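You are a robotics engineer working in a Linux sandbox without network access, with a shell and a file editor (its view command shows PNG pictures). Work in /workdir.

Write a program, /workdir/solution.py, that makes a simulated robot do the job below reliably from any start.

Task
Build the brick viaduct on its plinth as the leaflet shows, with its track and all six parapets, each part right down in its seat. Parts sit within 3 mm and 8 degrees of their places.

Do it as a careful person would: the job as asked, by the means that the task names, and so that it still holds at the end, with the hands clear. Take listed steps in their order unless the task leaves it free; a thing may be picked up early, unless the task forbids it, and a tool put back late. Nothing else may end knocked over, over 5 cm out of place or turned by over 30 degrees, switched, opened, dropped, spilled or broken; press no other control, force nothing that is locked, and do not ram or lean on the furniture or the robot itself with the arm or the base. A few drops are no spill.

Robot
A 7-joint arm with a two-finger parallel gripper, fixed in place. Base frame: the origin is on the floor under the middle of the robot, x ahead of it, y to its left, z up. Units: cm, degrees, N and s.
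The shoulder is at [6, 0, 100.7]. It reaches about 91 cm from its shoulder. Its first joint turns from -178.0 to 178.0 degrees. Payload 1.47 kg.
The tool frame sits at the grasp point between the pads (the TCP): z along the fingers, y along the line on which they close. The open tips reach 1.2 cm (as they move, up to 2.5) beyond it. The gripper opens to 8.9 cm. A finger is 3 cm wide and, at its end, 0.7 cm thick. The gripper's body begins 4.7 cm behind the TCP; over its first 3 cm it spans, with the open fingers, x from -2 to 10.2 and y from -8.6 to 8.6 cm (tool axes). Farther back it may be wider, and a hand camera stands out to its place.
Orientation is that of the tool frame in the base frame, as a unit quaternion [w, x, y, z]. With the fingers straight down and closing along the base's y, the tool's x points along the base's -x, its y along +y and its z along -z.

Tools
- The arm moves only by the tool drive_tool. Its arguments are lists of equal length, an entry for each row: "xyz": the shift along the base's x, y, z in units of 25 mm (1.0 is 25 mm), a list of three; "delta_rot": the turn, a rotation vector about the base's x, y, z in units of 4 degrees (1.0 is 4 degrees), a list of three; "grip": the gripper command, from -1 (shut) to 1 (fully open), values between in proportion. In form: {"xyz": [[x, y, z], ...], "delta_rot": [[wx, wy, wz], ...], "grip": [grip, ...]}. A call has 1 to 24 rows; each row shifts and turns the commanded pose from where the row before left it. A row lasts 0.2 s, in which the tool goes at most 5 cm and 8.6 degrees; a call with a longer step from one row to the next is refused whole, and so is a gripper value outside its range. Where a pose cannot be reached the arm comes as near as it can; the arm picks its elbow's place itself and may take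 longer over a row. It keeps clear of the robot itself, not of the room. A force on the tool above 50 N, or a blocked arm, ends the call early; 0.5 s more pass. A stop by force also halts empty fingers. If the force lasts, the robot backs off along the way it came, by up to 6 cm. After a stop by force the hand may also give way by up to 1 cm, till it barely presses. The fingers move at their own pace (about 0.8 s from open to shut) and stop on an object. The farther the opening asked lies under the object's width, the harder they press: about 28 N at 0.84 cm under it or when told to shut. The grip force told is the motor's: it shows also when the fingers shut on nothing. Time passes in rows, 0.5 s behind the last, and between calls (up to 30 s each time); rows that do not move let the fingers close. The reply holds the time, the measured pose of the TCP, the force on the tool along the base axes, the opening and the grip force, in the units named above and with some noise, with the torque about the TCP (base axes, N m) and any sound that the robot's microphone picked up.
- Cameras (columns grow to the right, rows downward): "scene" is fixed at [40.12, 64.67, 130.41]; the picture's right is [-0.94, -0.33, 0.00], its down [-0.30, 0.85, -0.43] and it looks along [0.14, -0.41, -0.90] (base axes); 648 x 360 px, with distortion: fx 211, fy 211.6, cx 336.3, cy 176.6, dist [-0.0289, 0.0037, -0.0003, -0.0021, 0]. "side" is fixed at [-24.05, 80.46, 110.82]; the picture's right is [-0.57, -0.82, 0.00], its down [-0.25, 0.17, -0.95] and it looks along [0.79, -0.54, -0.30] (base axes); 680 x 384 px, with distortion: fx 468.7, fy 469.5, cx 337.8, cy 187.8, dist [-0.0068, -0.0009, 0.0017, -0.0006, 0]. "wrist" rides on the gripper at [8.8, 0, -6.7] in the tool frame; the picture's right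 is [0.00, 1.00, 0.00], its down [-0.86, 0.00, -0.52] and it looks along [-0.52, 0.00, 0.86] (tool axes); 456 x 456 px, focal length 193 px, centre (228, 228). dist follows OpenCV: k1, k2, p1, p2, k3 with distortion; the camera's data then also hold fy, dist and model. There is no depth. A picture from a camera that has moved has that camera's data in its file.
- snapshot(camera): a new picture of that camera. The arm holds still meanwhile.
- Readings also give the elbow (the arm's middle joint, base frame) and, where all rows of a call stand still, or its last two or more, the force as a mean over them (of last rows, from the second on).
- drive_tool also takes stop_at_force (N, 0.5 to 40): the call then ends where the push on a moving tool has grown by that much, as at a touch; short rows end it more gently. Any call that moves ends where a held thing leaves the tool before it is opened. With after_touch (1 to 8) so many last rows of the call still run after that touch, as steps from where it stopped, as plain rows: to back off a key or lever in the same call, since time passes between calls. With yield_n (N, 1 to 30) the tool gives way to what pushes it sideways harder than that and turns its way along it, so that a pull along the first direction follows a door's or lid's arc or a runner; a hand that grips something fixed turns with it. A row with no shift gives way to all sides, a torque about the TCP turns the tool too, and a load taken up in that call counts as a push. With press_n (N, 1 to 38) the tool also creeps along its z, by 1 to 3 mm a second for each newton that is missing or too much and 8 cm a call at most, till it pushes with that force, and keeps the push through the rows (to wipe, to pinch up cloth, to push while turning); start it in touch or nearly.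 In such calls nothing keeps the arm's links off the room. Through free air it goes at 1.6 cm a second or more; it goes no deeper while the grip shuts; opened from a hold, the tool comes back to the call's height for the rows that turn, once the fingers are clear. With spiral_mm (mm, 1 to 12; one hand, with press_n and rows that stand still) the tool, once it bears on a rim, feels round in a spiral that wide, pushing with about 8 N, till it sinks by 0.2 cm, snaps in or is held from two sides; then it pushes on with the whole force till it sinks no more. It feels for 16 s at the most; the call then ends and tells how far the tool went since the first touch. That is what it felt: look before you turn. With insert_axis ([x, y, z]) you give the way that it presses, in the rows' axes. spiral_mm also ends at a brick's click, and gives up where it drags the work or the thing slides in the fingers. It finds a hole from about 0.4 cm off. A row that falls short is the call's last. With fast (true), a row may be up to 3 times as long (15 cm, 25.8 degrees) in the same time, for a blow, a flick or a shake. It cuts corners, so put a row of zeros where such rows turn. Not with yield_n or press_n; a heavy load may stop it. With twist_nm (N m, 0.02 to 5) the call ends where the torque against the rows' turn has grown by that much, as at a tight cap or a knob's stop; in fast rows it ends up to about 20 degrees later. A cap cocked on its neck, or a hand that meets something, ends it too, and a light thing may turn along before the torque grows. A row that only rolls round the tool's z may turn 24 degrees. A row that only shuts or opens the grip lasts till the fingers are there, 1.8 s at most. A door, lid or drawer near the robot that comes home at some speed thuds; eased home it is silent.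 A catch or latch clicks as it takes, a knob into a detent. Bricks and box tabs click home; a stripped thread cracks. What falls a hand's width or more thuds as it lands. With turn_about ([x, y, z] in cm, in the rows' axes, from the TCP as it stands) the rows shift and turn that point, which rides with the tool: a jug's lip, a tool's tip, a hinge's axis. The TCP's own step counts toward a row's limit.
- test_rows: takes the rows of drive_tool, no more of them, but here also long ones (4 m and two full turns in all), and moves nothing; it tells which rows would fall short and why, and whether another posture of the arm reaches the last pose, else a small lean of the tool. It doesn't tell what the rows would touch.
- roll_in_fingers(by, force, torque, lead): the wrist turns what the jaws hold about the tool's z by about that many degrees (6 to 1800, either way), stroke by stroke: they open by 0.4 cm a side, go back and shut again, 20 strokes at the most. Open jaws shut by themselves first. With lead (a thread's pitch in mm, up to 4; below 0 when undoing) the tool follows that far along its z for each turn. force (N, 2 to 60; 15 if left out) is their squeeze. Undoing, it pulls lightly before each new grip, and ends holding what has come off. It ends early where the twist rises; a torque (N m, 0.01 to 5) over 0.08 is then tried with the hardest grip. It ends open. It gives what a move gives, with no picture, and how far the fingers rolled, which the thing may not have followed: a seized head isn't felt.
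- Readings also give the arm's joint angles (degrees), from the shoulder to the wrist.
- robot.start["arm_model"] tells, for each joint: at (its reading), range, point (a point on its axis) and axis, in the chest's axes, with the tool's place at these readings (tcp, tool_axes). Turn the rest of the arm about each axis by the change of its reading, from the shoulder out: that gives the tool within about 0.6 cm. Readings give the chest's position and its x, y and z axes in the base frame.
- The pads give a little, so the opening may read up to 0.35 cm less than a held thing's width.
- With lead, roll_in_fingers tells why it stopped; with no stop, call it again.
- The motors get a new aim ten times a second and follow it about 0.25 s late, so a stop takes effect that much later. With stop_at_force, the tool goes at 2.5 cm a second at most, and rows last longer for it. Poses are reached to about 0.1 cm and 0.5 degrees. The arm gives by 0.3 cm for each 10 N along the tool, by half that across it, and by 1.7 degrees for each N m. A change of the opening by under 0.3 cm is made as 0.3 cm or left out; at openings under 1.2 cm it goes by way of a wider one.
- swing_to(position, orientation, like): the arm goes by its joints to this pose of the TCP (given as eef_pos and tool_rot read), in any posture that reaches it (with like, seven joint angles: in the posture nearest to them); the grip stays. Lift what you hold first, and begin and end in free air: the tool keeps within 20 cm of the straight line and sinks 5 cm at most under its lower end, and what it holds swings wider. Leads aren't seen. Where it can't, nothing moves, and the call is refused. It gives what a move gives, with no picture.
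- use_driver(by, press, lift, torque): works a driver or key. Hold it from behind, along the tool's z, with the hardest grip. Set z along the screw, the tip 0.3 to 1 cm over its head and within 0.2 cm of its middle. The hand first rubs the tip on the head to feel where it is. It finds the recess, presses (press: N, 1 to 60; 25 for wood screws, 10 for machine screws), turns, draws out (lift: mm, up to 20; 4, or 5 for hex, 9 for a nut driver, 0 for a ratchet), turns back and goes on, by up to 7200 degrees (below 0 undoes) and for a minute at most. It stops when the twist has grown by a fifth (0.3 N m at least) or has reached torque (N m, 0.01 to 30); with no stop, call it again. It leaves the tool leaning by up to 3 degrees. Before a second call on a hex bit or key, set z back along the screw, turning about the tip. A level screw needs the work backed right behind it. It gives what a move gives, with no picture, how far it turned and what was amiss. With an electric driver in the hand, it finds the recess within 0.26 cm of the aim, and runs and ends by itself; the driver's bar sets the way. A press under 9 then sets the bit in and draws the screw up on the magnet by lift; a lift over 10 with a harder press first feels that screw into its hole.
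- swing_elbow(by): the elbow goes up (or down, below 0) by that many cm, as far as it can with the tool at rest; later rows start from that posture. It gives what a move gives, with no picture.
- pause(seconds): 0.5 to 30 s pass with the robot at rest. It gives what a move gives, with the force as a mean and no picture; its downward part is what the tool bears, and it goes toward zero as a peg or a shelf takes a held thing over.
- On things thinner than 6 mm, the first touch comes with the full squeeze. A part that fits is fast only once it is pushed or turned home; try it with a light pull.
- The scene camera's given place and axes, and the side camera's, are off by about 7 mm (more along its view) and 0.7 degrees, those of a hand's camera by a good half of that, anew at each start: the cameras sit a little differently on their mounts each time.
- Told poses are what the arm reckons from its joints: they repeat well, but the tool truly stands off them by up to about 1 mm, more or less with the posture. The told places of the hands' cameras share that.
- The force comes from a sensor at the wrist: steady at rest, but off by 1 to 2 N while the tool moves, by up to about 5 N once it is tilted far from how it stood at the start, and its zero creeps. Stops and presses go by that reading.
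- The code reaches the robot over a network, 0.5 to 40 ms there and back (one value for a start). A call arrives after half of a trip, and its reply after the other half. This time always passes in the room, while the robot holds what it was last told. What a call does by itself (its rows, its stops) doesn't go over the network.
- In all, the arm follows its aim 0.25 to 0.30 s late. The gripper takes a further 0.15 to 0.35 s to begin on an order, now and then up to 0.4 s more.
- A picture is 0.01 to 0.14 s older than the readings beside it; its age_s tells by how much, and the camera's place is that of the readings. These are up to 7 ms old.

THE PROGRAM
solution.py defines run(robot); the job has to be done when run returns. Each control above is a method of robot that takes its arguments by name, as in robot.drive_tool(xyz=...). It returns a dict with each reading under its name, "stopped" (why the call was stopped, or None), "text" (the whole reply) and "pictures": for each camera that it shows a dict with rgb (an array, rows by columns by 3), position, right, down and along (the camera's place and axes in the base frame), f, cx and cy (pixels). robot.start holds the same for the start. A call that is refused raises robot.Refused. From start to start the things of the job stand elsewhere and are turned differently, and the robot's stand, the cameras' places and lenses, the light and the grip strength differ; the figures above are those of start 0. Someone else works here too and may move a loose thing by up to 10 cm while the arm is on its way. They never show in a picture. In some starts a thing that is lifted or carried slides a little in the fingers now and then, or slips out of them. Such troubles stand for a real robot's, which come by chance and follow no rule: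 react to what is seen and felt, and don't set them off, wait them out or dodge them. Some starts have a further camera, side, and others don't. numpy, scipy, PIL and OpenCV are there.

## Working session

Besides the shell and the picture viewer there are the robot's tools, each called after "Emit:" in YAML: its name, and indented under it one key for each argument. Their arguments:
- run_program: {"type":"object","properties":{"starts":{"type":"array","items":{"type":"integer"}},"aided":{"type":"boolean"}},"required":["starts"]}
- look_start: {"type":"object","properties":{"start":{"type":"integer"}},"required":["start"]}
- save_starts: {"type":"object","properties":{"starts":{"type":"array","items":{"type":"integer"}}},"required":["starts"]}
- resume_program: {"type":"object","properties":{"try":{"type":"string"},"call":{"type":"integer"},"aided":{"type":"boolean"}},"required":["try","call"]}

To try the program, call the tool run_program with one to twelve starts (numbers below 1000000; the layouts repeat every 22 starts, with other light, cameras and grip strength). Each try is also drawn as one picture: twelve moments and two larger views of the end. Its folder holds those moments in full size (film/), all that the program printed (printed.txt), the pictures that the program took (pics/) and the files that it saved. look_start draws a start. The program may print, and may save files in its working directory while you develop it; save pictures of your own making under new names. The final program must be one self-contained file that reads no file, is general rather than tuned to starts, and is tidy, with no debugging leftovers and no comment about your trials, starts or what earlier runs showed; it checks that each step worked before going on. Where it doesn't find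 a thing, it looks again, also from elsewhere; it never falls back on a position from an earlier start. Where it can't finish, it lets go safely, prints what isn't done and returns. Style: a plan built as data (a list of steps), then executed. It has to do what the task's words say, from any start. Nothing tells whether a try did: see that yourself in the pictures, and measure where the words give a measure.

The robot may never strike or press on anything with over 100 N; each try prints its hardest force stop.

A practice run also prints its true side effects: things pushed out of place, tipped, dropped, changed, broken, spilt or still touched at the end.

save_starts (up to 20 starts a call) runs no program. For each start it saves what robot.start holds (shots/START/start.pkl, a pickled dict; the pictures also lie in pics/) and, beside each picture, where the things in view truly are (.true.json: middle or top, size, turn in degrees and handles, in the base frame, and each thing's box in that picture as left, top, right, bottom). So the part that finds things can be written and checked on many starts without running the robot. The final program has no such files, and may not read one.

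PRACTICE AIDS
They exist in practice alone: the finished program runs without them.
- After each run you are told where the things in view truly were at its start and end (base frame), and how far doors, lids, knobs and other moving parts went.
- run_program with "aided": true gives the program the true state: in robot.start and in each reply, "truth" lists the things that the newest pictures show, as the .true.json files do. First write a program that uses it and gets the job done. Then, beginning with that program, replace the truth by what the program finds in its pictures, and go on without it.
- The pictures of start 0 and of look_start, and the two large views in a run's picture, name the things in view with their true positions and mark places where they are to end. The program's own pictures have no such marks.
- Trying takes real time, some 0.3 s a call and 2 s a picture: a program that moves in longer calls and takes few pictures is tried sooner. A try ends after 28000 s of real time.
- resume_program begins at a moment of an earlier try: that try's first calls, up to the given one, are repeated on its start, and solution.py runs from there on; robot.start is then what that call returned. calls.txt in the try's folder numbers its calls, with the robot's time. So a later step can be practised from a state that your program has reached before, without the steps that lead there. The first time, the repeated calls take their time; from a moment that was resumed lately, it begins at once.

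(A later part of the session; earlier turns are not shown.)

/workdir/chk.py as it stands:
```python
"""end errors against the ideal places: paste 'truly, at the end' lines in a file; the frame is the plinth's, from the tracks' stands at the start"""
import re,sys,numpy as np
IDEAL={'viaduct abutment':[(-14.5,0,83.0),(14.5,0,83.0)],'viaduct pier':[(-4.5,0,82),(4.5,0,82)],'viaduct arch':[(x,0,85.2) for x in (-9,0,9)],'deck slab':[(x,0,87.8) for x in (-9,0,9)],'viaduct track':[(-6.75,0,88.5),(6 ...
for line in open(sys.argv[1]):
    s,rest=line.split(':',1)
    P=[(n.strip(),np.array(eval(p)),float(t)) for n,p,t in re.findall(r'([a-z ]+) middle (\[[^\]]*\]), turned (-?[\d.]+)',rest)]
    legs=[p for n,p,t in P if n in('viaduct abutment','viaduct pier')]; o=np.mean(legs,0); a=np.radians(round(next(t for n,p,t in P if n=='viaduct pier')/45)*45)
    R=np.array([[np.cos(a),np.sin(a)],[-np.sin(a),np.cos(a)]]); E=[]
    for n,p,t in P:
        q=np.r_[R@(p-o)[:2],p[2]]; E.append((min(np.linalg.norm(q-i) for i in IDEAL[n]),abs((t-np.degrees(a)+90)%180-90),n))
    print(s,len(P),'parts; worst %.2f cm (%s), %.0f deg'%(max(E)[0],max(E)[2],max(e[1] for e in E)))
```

View /workdir/v/m2.png

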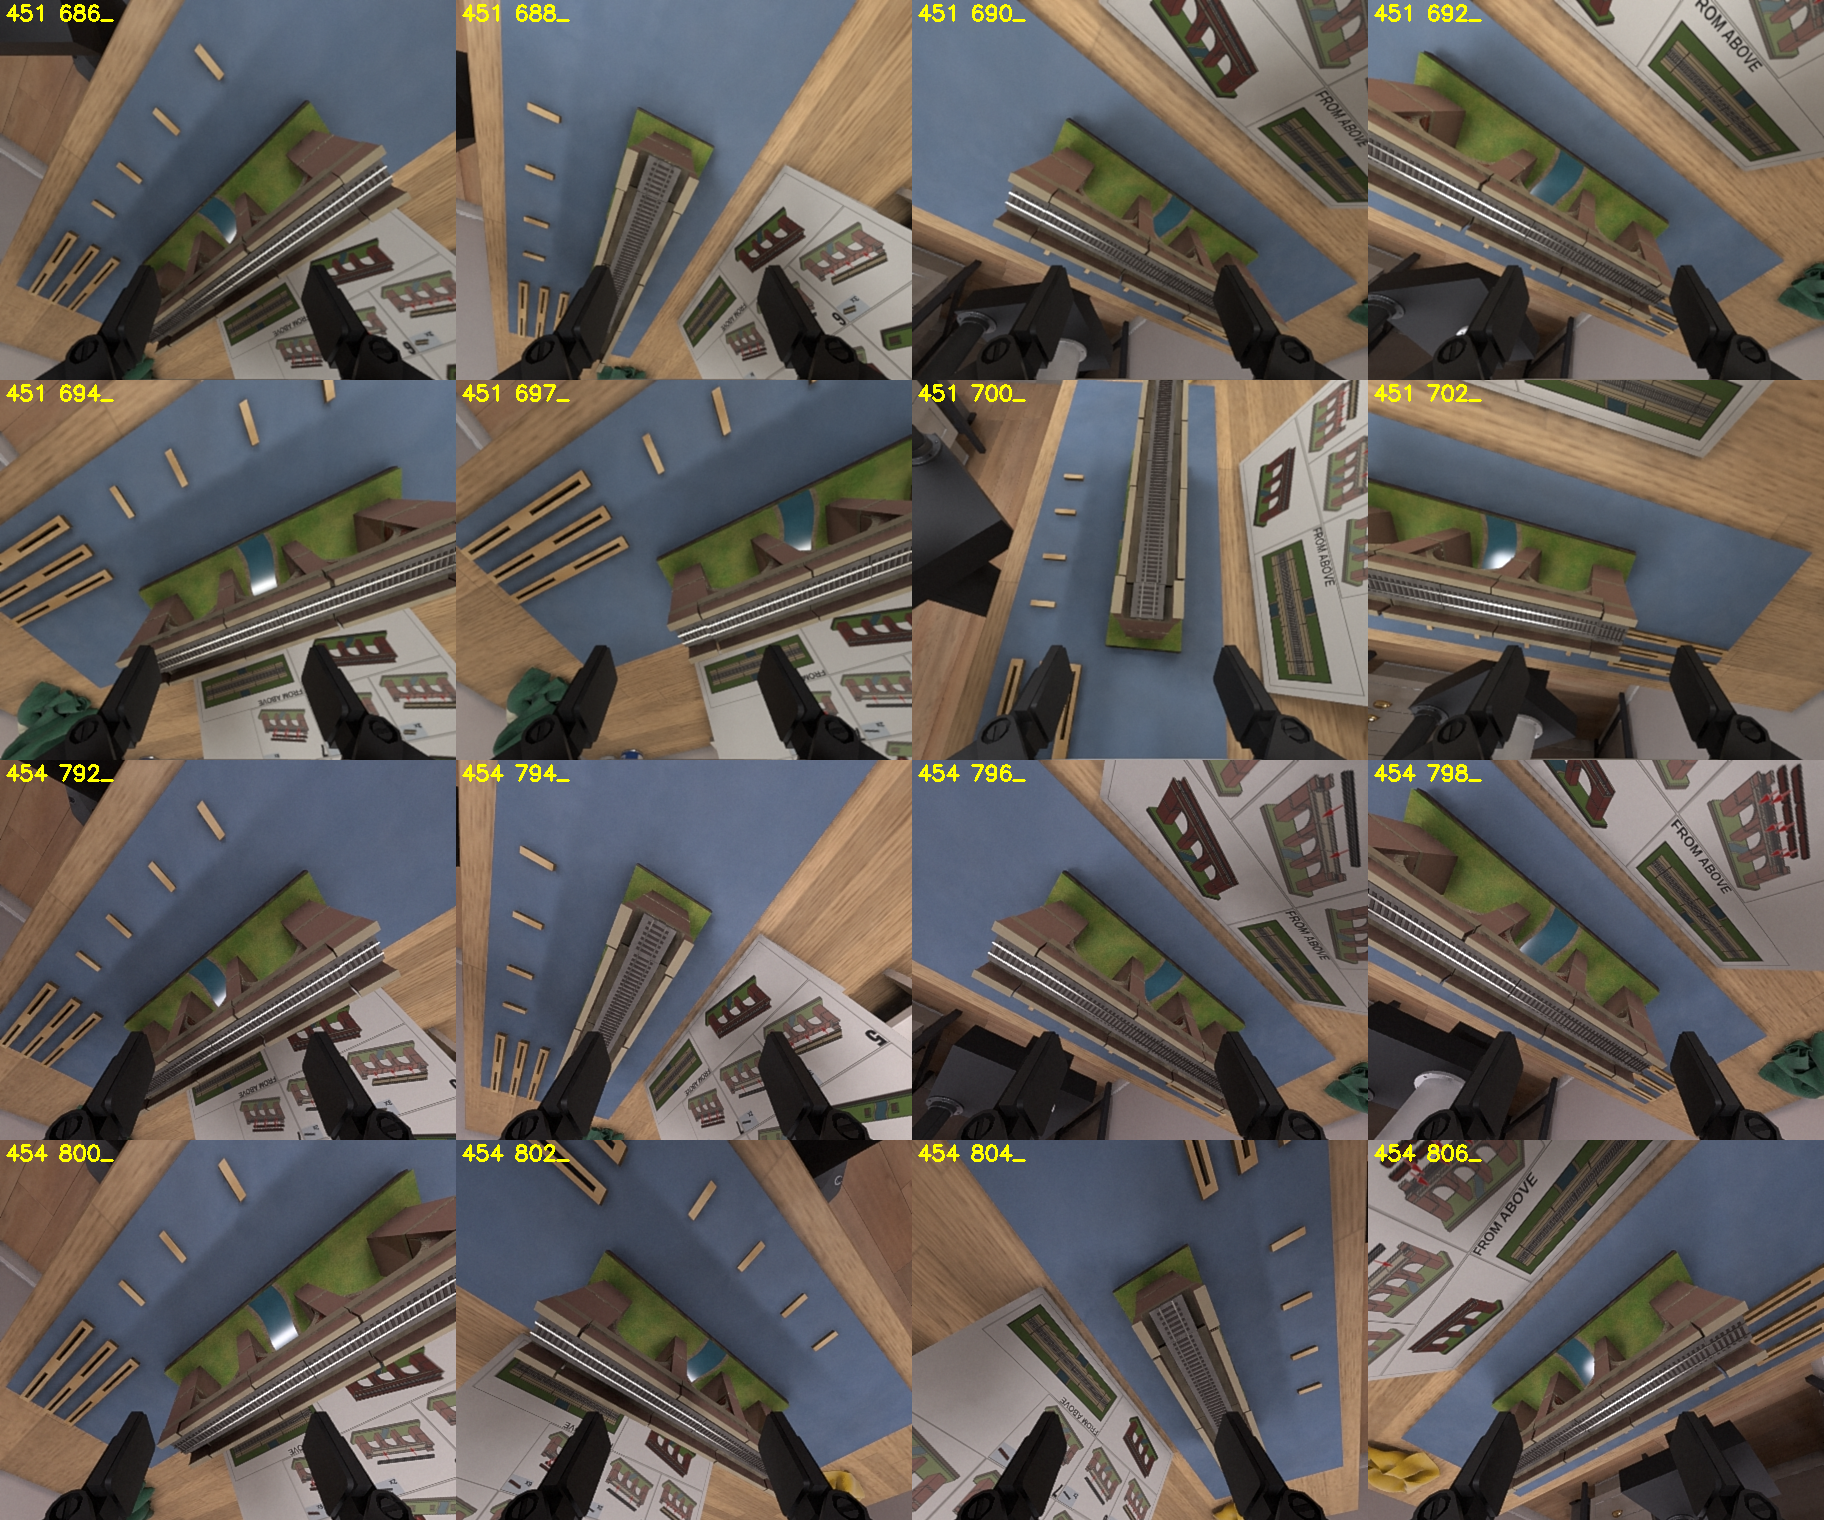

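```bash
cd /workdir && python - <<'EOF'
import glob,cv2,numpy as np,os,json
fs=sorted(glob.glob('runs/044_start451/pics/*_wrist.png'),key=lambda p:int(os.path.basename(p).split('_')[0]))
print([os.path.basename(f).split('_')[0] for f in fs][:70])
sel=[f for f in fs if 112<=int(os.path.basename(f).split('_')[0])<=205]
print(len(sel))
ims=[]
for f in sel[:16]:
    im=cv2.imread(f)[:400].copy(); cv2.putText(im,os.path.basename(f)[:4],(5,20),0,0.7,(0,255,255),2); ims.append(im)
while len(ims)%4: ims.append(0*ims[0])
cv2.imwrite('v/m3.png',np.vstack([np.hstack(ims[i:i+4]) for i in range(0,len(ims),4)]))
EOF
```

```text
['000', '002', '005', '007', '010', '012', '014', '027', '029', '031', '034', '036', '038', '041', '043', '046', '048', '051', '053', '055', '058', '064', '075', '080', '086', '093', '105', '115', '122', '134', '144', '149', '155', '160', '165', '171', '176', '181', '187', '192', '198', '204', '210', '219', '221', '224', '226', '228', '230', '233', '235', '240', '250', '256', '266', '276', '282', '293', '302', '308', '318', '326', '333', '343', '352', '358', '369', '377', '384', '393']
15
```

View /workdir/v/m3.png

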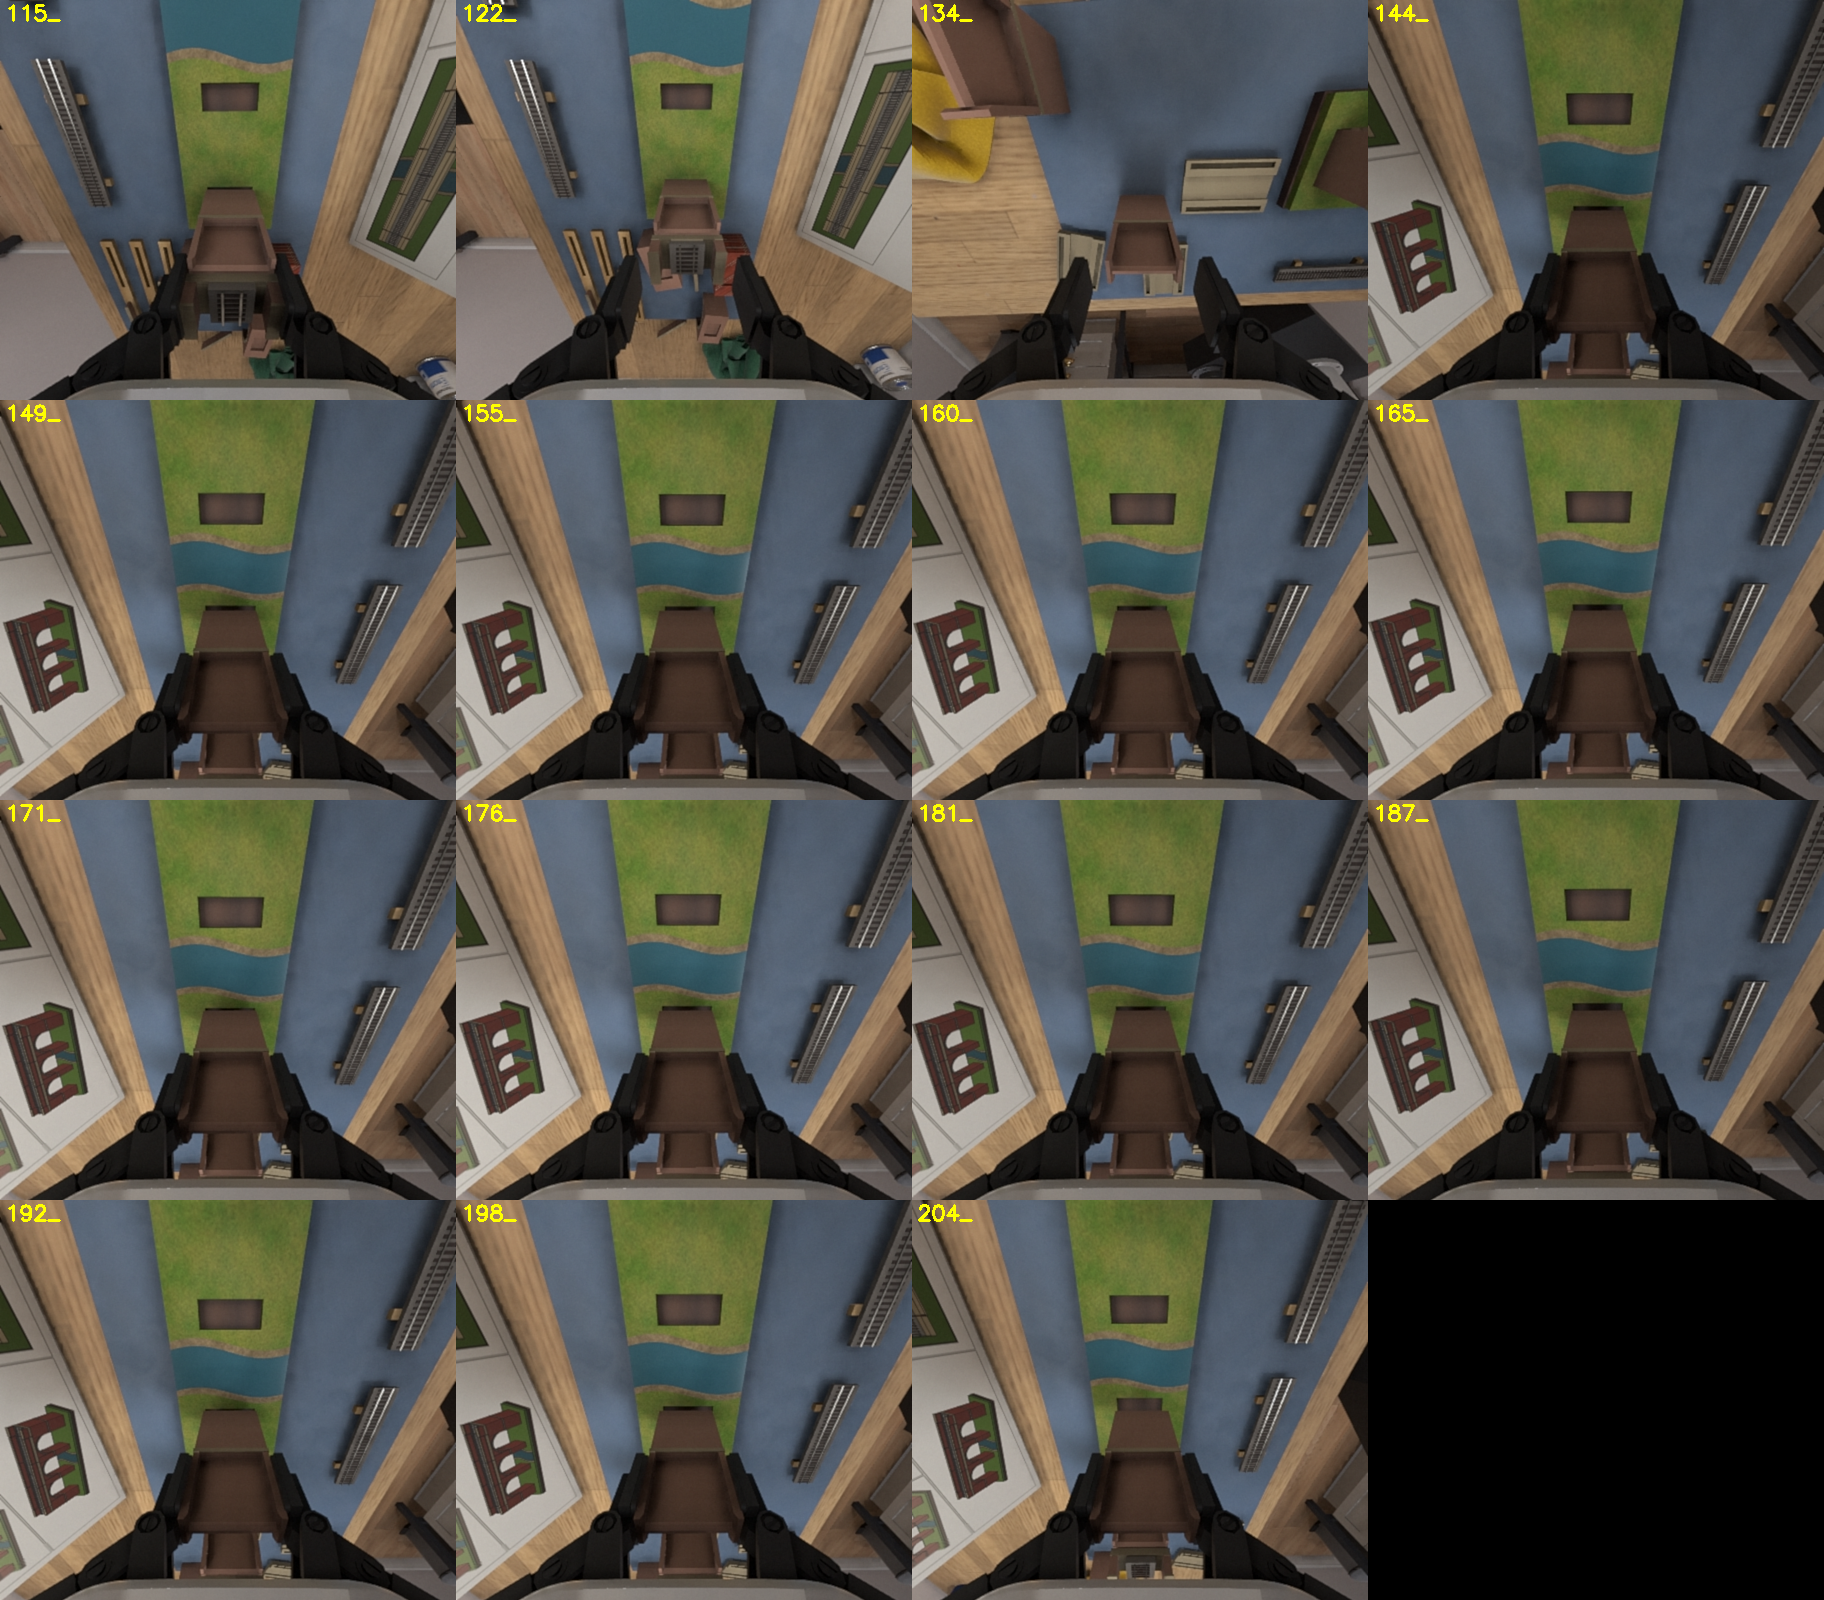

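Emit:
run_program:
  starts: [469,470,471,472]
  aided: false

```text
start 469: the program ran to its end; ended at 1179 s after 754 calls; force stops 0; side effects: none; picture: runs/045_start469/film.png
truly, at the start (base frame, cm): viaduct abutment middle [22.6, 70.7, 81.6], turned -45.0 degrees; viaduct pier middle [15.0, 62.9, 80.6], turned 144.0 degrees; viaduct track middle [28.3, 33.9, 76.3], turned -45.0 degrees; viaduct abutment middle [29.0, 53.1, 81.6], turned 142.0 degrees; viaduct pier middle [25.0, 64.0, 80.6], turned 158.0 degrees; viaduct track middle [40.3, 21.9, 76.3], turned -45.0 degrees; viaduct arch middle [67.9, 25.5, 77.6], turned -45.0 degrees; deck slab middle [6.2, 56.1, 75.8], turned -94.0 degrees; parapet wall middle [51.3, 8.8, 76.4], turned -45.0 degrees; parapet wall middle [67.6, -3.8, 74.8], turned 18.0 degrees; viaduct arch middle [85.6, 14.6, 76.4], turned 62.0 degrees; deck slab middle [13.8, 50.6, 75.8], turned 45.0 degrees; parapet wall middle [54.2, 11.6, 76.4], turned -45.0 degrees; parapet wall middle [62.5, 3.3, 76.4], turned -45.0 degrees; viaduct arch middle [60.1, 20.2, 77.6], turned 45.0 degrees; deck slab middle [19.8, 44.5, 75.8], turned 45.0 degrees
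truly, at the end (base frame, cm): viaduct abutment middle [55.5, 28.7, 83.0], turned 135.0 degrees; viaduct pier middle [42.1, 42.1, 82.0], turned 135.0 degrees; viaduct track middle [40.5, 43.7, 88.5], turned -45.0 degrees; viaduct abutment middle [35.0, 49.1, 83.0], turned -45.0 degrees; viaduct pier middle [48.5, 35.7, 82.0], turned 135.0 degrees; viaduct track middle [50.1, 34.1, 88.5], turned -45.0 degrees; viaduct arch middle [38.9, 45.3, 85.2], turned -45.0 degrees; deck slab middle [45.3, 38.9, 87.8], turned -45.0 degrees; parapet wall middle [53.3, 34.3, 88.8], turned -45.0 degrees; parapet wall middle [50.1, 31.0, 88.8], turned -45.0 degrees; viaduct arch middle [51.6, 32.5, 85.2], turned -45.0 degrees; deck slab middle [51.6, 32.6, 87.8], turned -45.0 degrees; parapet wall middle [46.9, 40.5, 88.8], turned -45.0 degrees; parapet wall middle [40.5, 46.9, 88.8], turned -45.0 degrees; viaduct arch middle [45.3, 38.9, 85.2], turned -45.0 degrees; deck slab middle [38.9, 45.3, 87.8], turned 135.0 degrees
the parapet has left the fingers
the parapet has left the fingers
the parapet has left the fingers
the viaduct is built

start 470: the program ran to its end; ended at 1253 s after 763 calls; force stops 0; side effects: none; picture: runs/045_start470/film.png
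truly, at the start (base frame, cm): viaduct abutment middle [44.5, 6.1, 81.6], turned -96.0 degrees; viaduct pier middle [47.9, 15.3, 80.6], turned -89.0 degrees; viaduct track middle [34.0, -11.0, 76.3], turned -90.0 degrees; viaduct abutment middle [55.5, 12.3, 81.6], turned -15.0 degrees; viaduct pier middle [54.2, 4.5, 80.6], turned 120.0 degrees; viaduct track middle [34.0, -28.0, 76.3], turned -90.0 degrees; viaduct arch middle [56.0, -45.0, 77.6], turned -90.0 degrees; deck slab middle [33.7, 23.4, 75.8], turned 60.0 degrees; parapet wall middle [32.5, -45.1, 76.4], turned -90.0 degrees; parapet wall middle [32.9, -66.2, 74.8], turned -141.0 degrees; viaduct arch middle [50.5, -59.0, 77.6], turned -48.0 degrees; deck slab middle [31.4, 12.4, 75.8], turned 160.0 degrees; parapet wall middle [36.5, -45.1, 76.4], turned -90.0 degrees; parapet wall middle [44.0, -65.9, 74.8], turned -167.0 degrees; viaduct arch middle [47.6, -49.3, 77.6], turned -19.0 degrees; deck slab middle [35.5, 2.5, 75.8], turned 0.0 degrees
truly, at the end (base frame, cm): viaduct abutment middle [49.5, -5.0, 83.0], turned -90.0 degrees; viaduct pier middle [49.5, -15.0, 82.0], turned -90.0 degrees; viaduct track middle [49.6, -26.3, 88.5], turned -90.0 degrees; viaduct abutment middle [49.5, -34.0, 83.0], turned 90.0 degrees; viaduct pier middle [49.6, -23.9, 82.0], turned 90.0 degrees; viaduct track middle [49.6, -12.7, 88.5], turned -90.0 degrees; viaduct arch middle [49.6, -10.5, 85.2], turned -90.0 degrees; deck slab middle [49.6, -19.5, 87.8], turned 90.0 degrees; parapet wall middle [51.9, -10.5, 88.8], turned -90.0 degrees; parapet wall middle [51.9, -28.6, 88.8], turned -90.0 degrees; viaduct arch middle [49.6, -28.6, 85.2], turned -90.0 degrees; deck slab middle [49.6, -28.6, 87.8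], turned 90.0 degrees; parapet wall middle [47.4, -19.5, 88.8], turned -90.0 degrees; parapet wall middle [47.3, -28.6, 88.8], turned 90.0 degrees; viaduct arch middle [49.6, -19.5, 85.2], turned -90.0 degrees; deck slab middle [49.6, -10.5, 87.8], turned 90.0 degrees
the parapet has left the fingers
the viaduct is built

start 471: the program ran to its end; ended at 952 s after 601 calls; force stops 0; side effects: none; picture: runs/045_start471/film.png
truly, at the start (base frame, cm): viaduct abutment middle [29.7, 56.6, 81.6], turned -45.0 degrees; viaduct pier middle [16.6, 52.7, 79.4], turned -24.0 degrees; viaduct track middle [35.4, 19.8, 76.3], turned -45.0 degrees; viaduct abutment middle [32.8, 38.8, 81.6], turned 41.0 degrees; viaduct pier middle [41.3, 46.7, 80.6], turned 40.0 degrees; viaduct track middle [47.4, 7.8, 76.3], turned -45.0 degrees; viaduct arch middle [68.5, 7.8, 77.6], turned 55.0 degrees; deck slab middle [10.2, 39.3, 75.8], turned 56.0 degrees; parapet wall middle [58.4, -5.4, 76.4], turned -45.0 degrees; parapet wall middle [81.7, -9.9, 74.8], turned 63.0 degrees; viaduct arch middle [87.3, -1.5, 77.0], turned -4.0 degrees; deck slab middle [28.4, 45.3, 75.8], turned 51.0 degrees; parapet wall middle [61.2, -2.5, 76.4], turned -45.0 degrees; parapet wall middle [69.6, -10.9, 76.4], turned -45.0 degrees; viaduct arch middle [73.2, 1.1, 77.6], turned -45.0 degrees; deck slab middle [26.9, 30.4, 75.8], turned 45.0 degrees
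truly, at the end (base frame, cm): viaduct abutment middle [42.1, 35.0, 83.0], turned -45.0 degrees; viaduct pier middle [49.2, 28.0, 82.0], turned -45.0 degrees; viaduct track middle [57.2, 20.0, 88.5], turned -45.0 degrees; viaduct abutment middle [62.6, 14.5, 83.0], turned 135.0 degrees; viaduct pier middle [55.6, 21.6, 82.0], turned -45.0 degrees; viaduct track middle [47.7, 29.6, 88.5], turned -45.0 degrees; viaduct arch middle [52.4, 24.8, 85.2], turned 135.0 degrees; deck slab middle [52.4, 24.8, 87.8], turned 135.0 degrees; parapet wall middle [47.7, 32.7, 88.8], turned -45.0 degrees; parapet wall middle [57.2, 16.8, 88.8], turned -45.0 degrees; viaduct arch middle [58.8, 18.4, 85.2], turned -45.0 degrees; deck slab middle [46.1, 31.1, 87.8], turned 135.0 degrees; parapet wall middle [50.8, 23.2, 88.8], turned -45.0 degrees; parapet wall middle [60.4, 20.0, 88.8], turned -45.0 degrees; viaduct arch middle [46.1, 31.1, 85.2], turned -45.0 degrees; deck slab middle [58.8, 18.4, 87.8], turned 135.0 degrees
the deck has left the fingers
the viaduct is built

start 472: the program ran to its end; ended at 860 s after 533 calls; force stops 0; side effects: none; picture: runs/045_start472/film.png
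truly, at the start (base frame, cm): viaduct abutment middle [32.0, 45.7, 81.6], turned -115.0 degrees; viaduct pier middle [26.2, 60.4, 80.6], turned -73.0 degrees; viaduct track middle [35.4, 26.9, 76.3], turned -45.0 degrees; viaduct abutment middle [39.5, 53.9, 81.6], turned 100.0 degrees; viaduct pier middle [33.1, 58.7, 80.6], turned 50.0 degrees; viaduct track middle [47.4, 14.8, 76.3], turned -45.0 degrees; viaduct arch middle [75.0, 18.4, 77.6], turned -45.0 degrees; deck slab middle [11.5, 46.5, 75.8], turned -153.0 degrees; parapet wall middle [58.4, 1.7, 76.4], turned -45.0 degrees; parapet wall middle [66.8, -6.6, 76.4], turned -45.0 degrees; viaduct arch middle [81.3, 3.5, 77.6], turned 64.0 degrees; deck slab middle [20.9, 43.5, 75.8], turned 45.0 degrees; parapet wall middle [61.2, 4.5, 76.4], turned -45.0 degrees; parapet wall middle [74.7, -10.6, 74.8], turned 41.0 degrees; viaduct arch middle [73.2, 8.1, 77.6], turned -45.0 degrees; deck slab middle [26.9, 37.5, 75.8], turned 45.0 degrees
truly, at the end (base frame, cm): viaduct abutment middle [42.1, 42.1, 83.0], turned -45.0 degrees; viaduct pier middle [49.1, 35.1, 82.0], turned -45.0 degrees; viaduct track middle [47.5, 36.7, 88.5], turned -45.0 degrees; viaduct abutment middle [62.6, 21.6, 83.0], turned 135.0 degrees; viaduct pier middle [55.5, 28.7, 82.0], turned 135.0 degrees; viaduct track middle [57.2, 27.1, 88.5], turned -45.0 degrees; viaduct arch middle [52.3, 31.9, 85.2], turned -45.0 degrees; deck slab middle [52.3, 31.9, 87.8], turned 135.0 degrees; parapet wall middle [60.3, 27.2, 88.8], turned -45.0 degrees; parapet wall middle [47.6, 39.9, 88.8], turned -45.0 degrees; viaduct arch middle [58.7, 25.5, 85.2], turned 135.0 degrees; deck slab middle [58.7, 25.5, 87.8], turned -45.0 degrees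; parapet wall middle [53.9, 33.5, 88.8], turned -45.0 degrees; parapet wall middle [44.3, 36.7, 88.8], turned -45.0 degrees; viaduct arch middle [46.0, 38.2, 85.2], turned -45.0 degrees; deck slab middle [46.0, 38.3, 87.8], turned 135.0 degrees
the viaduct is built
```

```bash
cd /workdir && cat > e045.txt <<'EOF'
469: viaduct abutment middle [55.5, 28.7, 83.0], turned 135.0 degrees; viaduct pier middle [42.1, 42.1, 82.0], turned 135.0 degrees; viaduct track middle [40.5, 43.7, 88.5], turned -45.0 degrees; viaduct abutment middle [35.0, 49.1, 83.0], turned -45.0 degrees; viaduct pier middle [48.5, 35.7, 82.0], turned 135.0 degrees; viaduct track middle [50.1, 34.1, 88.5], turned -45.0 degrees; viaduct arch middle [38.9, 45.3, 85.2], turned -45.0 degrees; deck slab middle [45.3, 38.9, 87.8], turned -45.0 degrees; parapet wall middle [53.3, 34.3, 88.8], turned -45.0 degrees; parapet wall middle [50.1, 31.0, 88.8], turned -45.0 degrees; viaduct arch middle [51.6, 32.5, 85.2], turned -45.0 degrees; deck slab middle [51.6, 32.6, 87.8], turned -45.0 degrees; parapet wall middle [46.9, 40.5, 88.8], turned -45.0 degrees; parapet wall middle [40.5, 46.9, 88.8], turned -45.0 degrees; viaduct arch middle [45.3, 38.9, 85.2], turned -45.0 degrees; deck slab middle [38.9, 45.3, 87.8], turned 135.0 degrees
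470: viaduct abutment middle [49.5, -5.0, 83.0], turned -90.0 degrees; viaduct pier middle [49.5, -15.0, 82.0], turned -90.0 degrees; viaduct track middle [49.6, -26.3, 88.5], turned -90.0 degrees; viaduct abutment middle [49.5, -34.0, 83.0], turned 90.0 degrees; viaduct pier middle [49.6, -23.9, 82.0], turned 90.0 degrees; viaduct track middle [49.6, -12.7, 88.5], turned -90.0 degrees; viaduct arch middle [49.6, -10.5, 85.2], turned -90.0 degrees; deck slab middle [49.6, -19.5, 87.8], turned 90.0 degrees; parapet wall middle [51.9, -10.5, 88.8], turned -90.0 degrees; parapet wall middle [51.9, -28.6, 88.8], turned -90.0 degrees; viaduct arch middle [49.6, -28.6, 85.2], turned -90.0 degrees; deck slab middle [49.6, -28.6, 87.8], turned 90.0 degrees; parapet wall middle [47.4, -19.5, 88.8], turned -90.0 degrees; parapet wall middle [47.3, -28.6, 88.8], turned 90.0 degrees; viaduct arch middle [49.6, -19.5, 85.2], turned -90.0 degrees; deck slab middle [49.6, -10.5, 87.8], turned 90.0 degrees
471: viaduct abutment middle [42.1, 35.0, 83.0], turned -45.0 degrees; viaduct pier middle [49.2, 28.0, 82.0], turned -45.0 degrees; viaduct track middle [57.2, 20.0, 88.5], turned -45.0 degrees; viaduct abutment middle [62.6, 14.5, 83.0], turned 135.0 degrees; viaduct pier middle [55.6, 21.6, 82.0], turned -45.0 degrees; viaduct track middle [47.7, 29.6, 88.5], turned -45.0 degrees; viaduct arch middle [52.4, 24.8, 85.2], turned 135.0 degrees; deck slab middle [52.4, 24.8, 87.8], turned 135.0 degrees; parapet wall middle [47.7, 32.7, 88.8], turned -45.0 degrees; parapet wall middle [57.2, 16.8, 88.8], turned -45.0 degrees; viaduct arch middle [58.8, 18.4, 85.2], turned -45.0 degrees; deck slab middle [46.1, 31.1, 87.8], turned 135.0 degrees; parapet wall middle [50.8, 23.2, 88.8], turned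 -45.0 degrees; parapet wall middle [60.4, 20.0, 88.8], turned -45.0 degrees; viaduct arch middle [46.1, 31.1, 85.2], turned -45.0 degrees; deck slab middle [58.8, 18.4, 87.8], turned 135.0 degrees
472: viaduct abutment middle [42.1, 42.1, 83.0], turned -45.0 degrees; viaduct pier middle [49.1, 35.1, 82.0], turned -45.0 degrees; viaduct track middle [47.5, 36.7, 88.5], turned -45.0 degrees; viaduct abutment middle [62.6, 21.6, 83.0], turned 135.0 degrees; viaduct pier middle [55.5, 28.7, 82.0], turned 135.0 degrees; viaduct track middle [57.2, 27.1, 88.5], turned -45.0 degrees; viaduct arch middle [52.3, 31.9, 85.2], turned -45.0 degrees; deck slab middle [52.3, 31.9, 87.8], turned 135.0 degrees; parapet wall middle [60.3, 27.2, 88.8], turned -45.0 degrees; parapet wall middle [47.6, 39.9, 88.8], turned -45.0 degrees; viaduct arch middle [58.7, 25.5, 85.2], turned 135.0 degrees; deck slab middle [58.7, 25.5, 87.8], turned -45.0 degrees; parapet wall middle [53.9, 33.5, 88.8], turned -45.0 degrees; parapet wall middle [44.3, 36.7, 88.8], turned -45.0 degrees; viaduct arch middle [46.0, 38.2, 85.2], turned -45.0 degrees; deck slab middle [46.0, 38.3, 87.8], turned 135.0 degrees
EOF
python chk.py e045.txt
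python - <<'EOF'
import glob,cv2,numpy as np,os
rows=[]
for s in (469,470,471,472):
    fs=sorted(glob.glob(f'runs/045_start{s}/pics/*_wrist.png'),key=lambda p:int(os.path.basename(p).split('_')[0]))[-8:][::2]
    ims=[]
    for f in fs:
        im=cv2.imread(f)[:380].copy(); cv2.putText(im,f'{s}',(5,20),0,0.7,(0,255,255),2); ims.append(im)
    rows.append(np.hstack(ims))
cv2.imwrite('v/m2.png',np.vstack(rows))
EOF
echo; cat runs/04[1245]_start*/printed.txt | sed -E 's/the (left|right|middle|near|far)? ?[a-z ]*(has left the fingers)/X \2/' | sort | uniq -c
echo tries with slips: $(grep -l "left the fingers" runs/04[1245]_start*/printed.txt | wc -l)
cmp solution.py final_041.py && cmp solution.py runs/045_start472/solution.py && echo same; grep -n -i -E "debug|truth|open\(|pickle|imwrite|imread" solution.py
```

```text
469 16 parts; worst 0.14 cm (parapet wall), 0 deg
470 16 parts; worst 0.18 cm (parapet wall), 0 deg
471 16 parts; worst 0.11 cm (viaduct track), 0 deg
472 16 parts; worst 0.10 cm (viaduct track), 0 deg

     34 X has left the fingers
      1 the arch is not where it was
      1 the deck is not where it was
      1 the fingers missed the deck
      1 the fingers missed the parapet
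      1 the left pier does not go into its seat
      1 the near middle parapet is not right in its seat
     22 the viaduct is built
tries with slips: 12
same
```

View /workdir/v/m2.png

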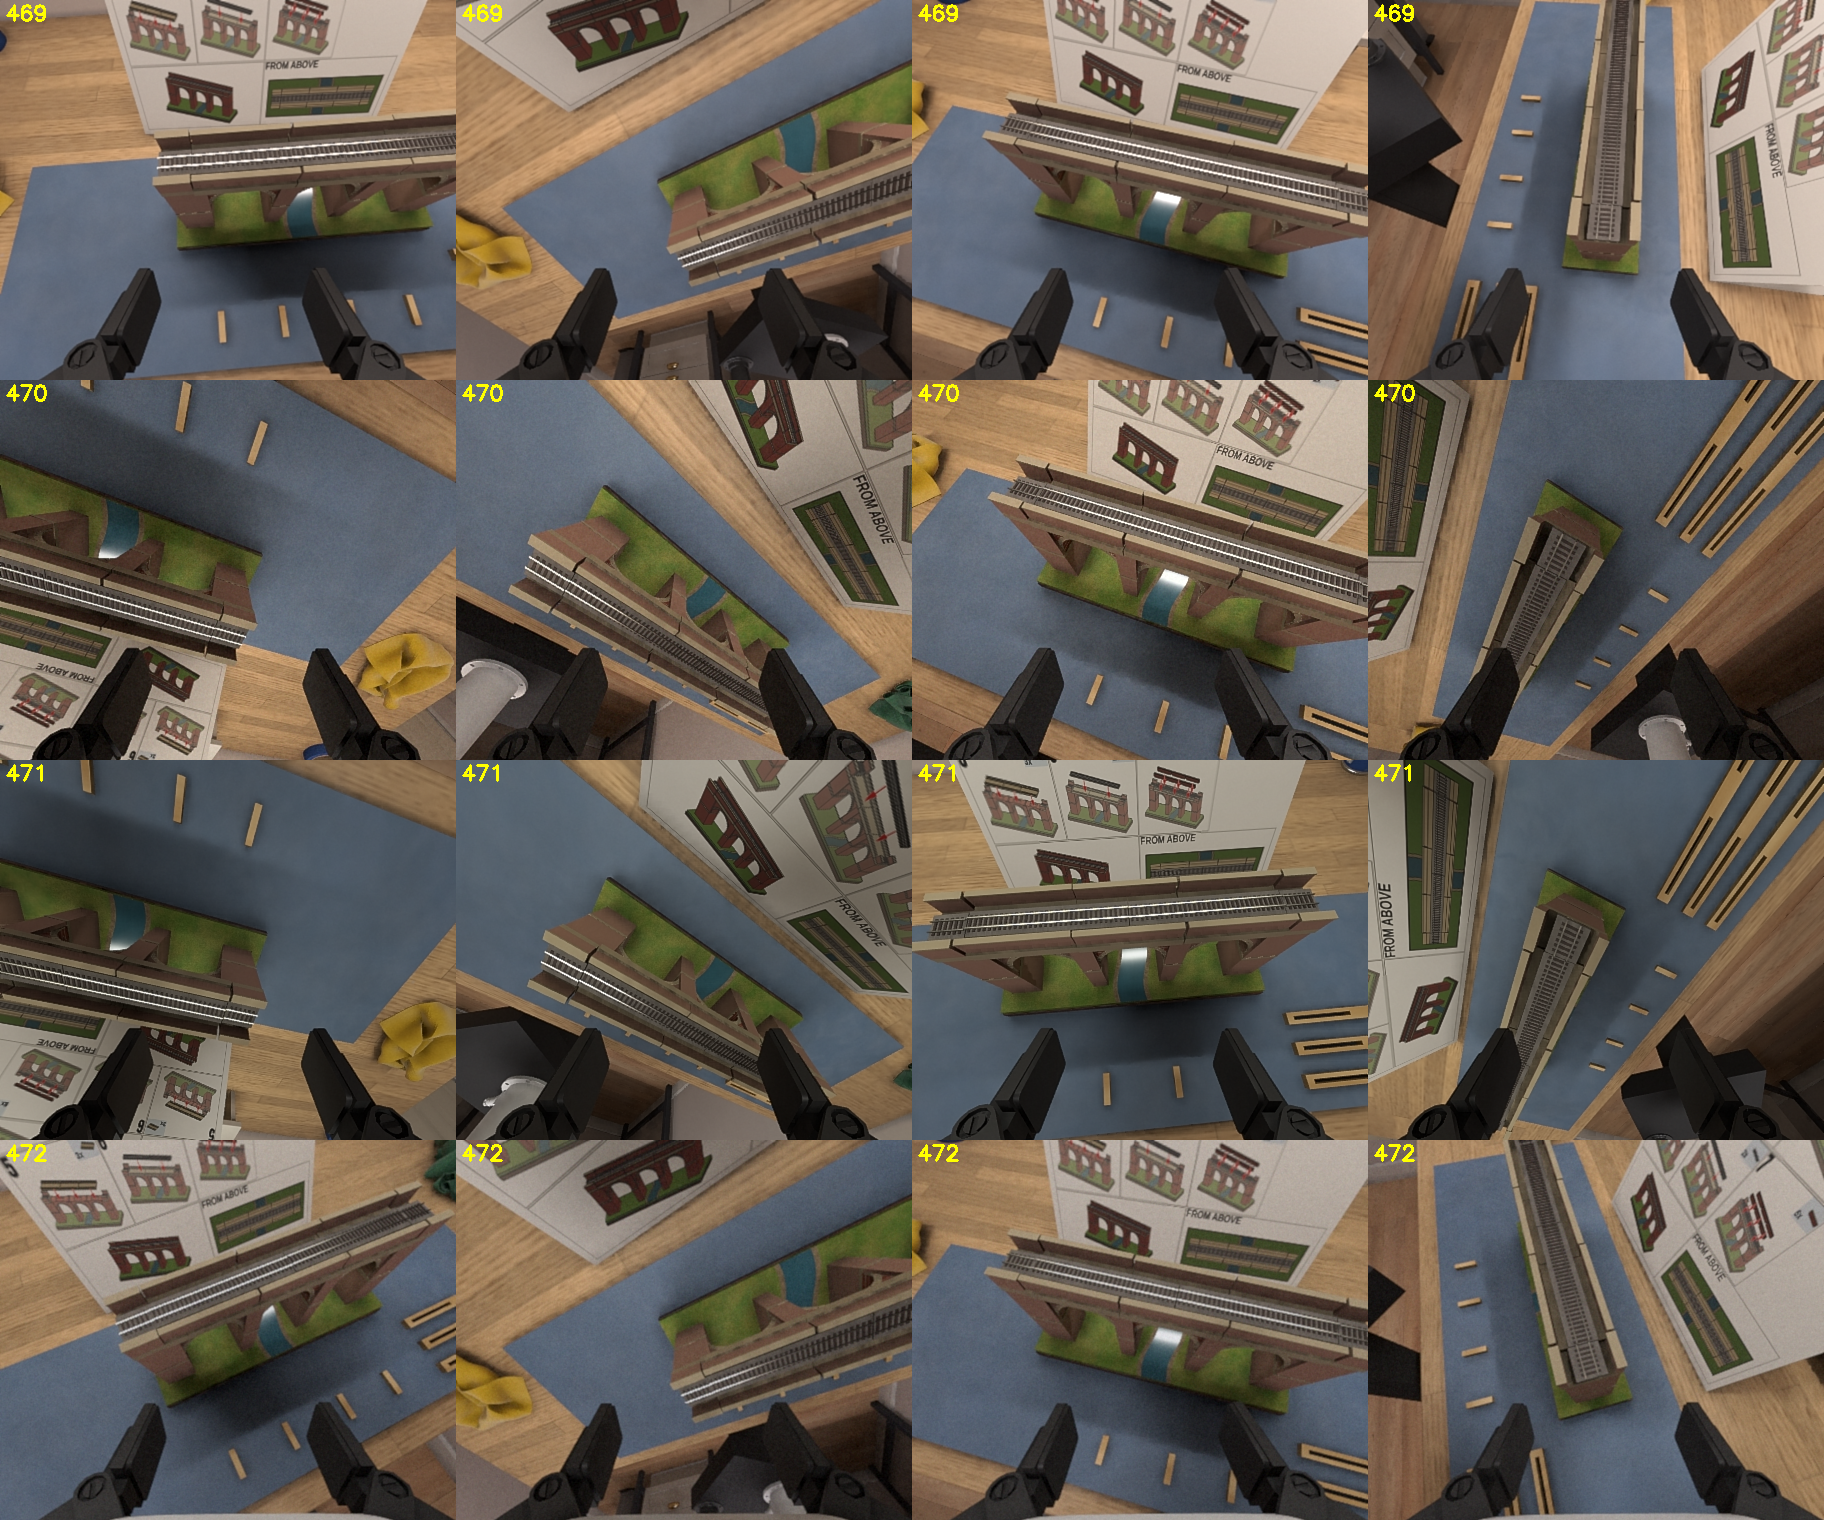

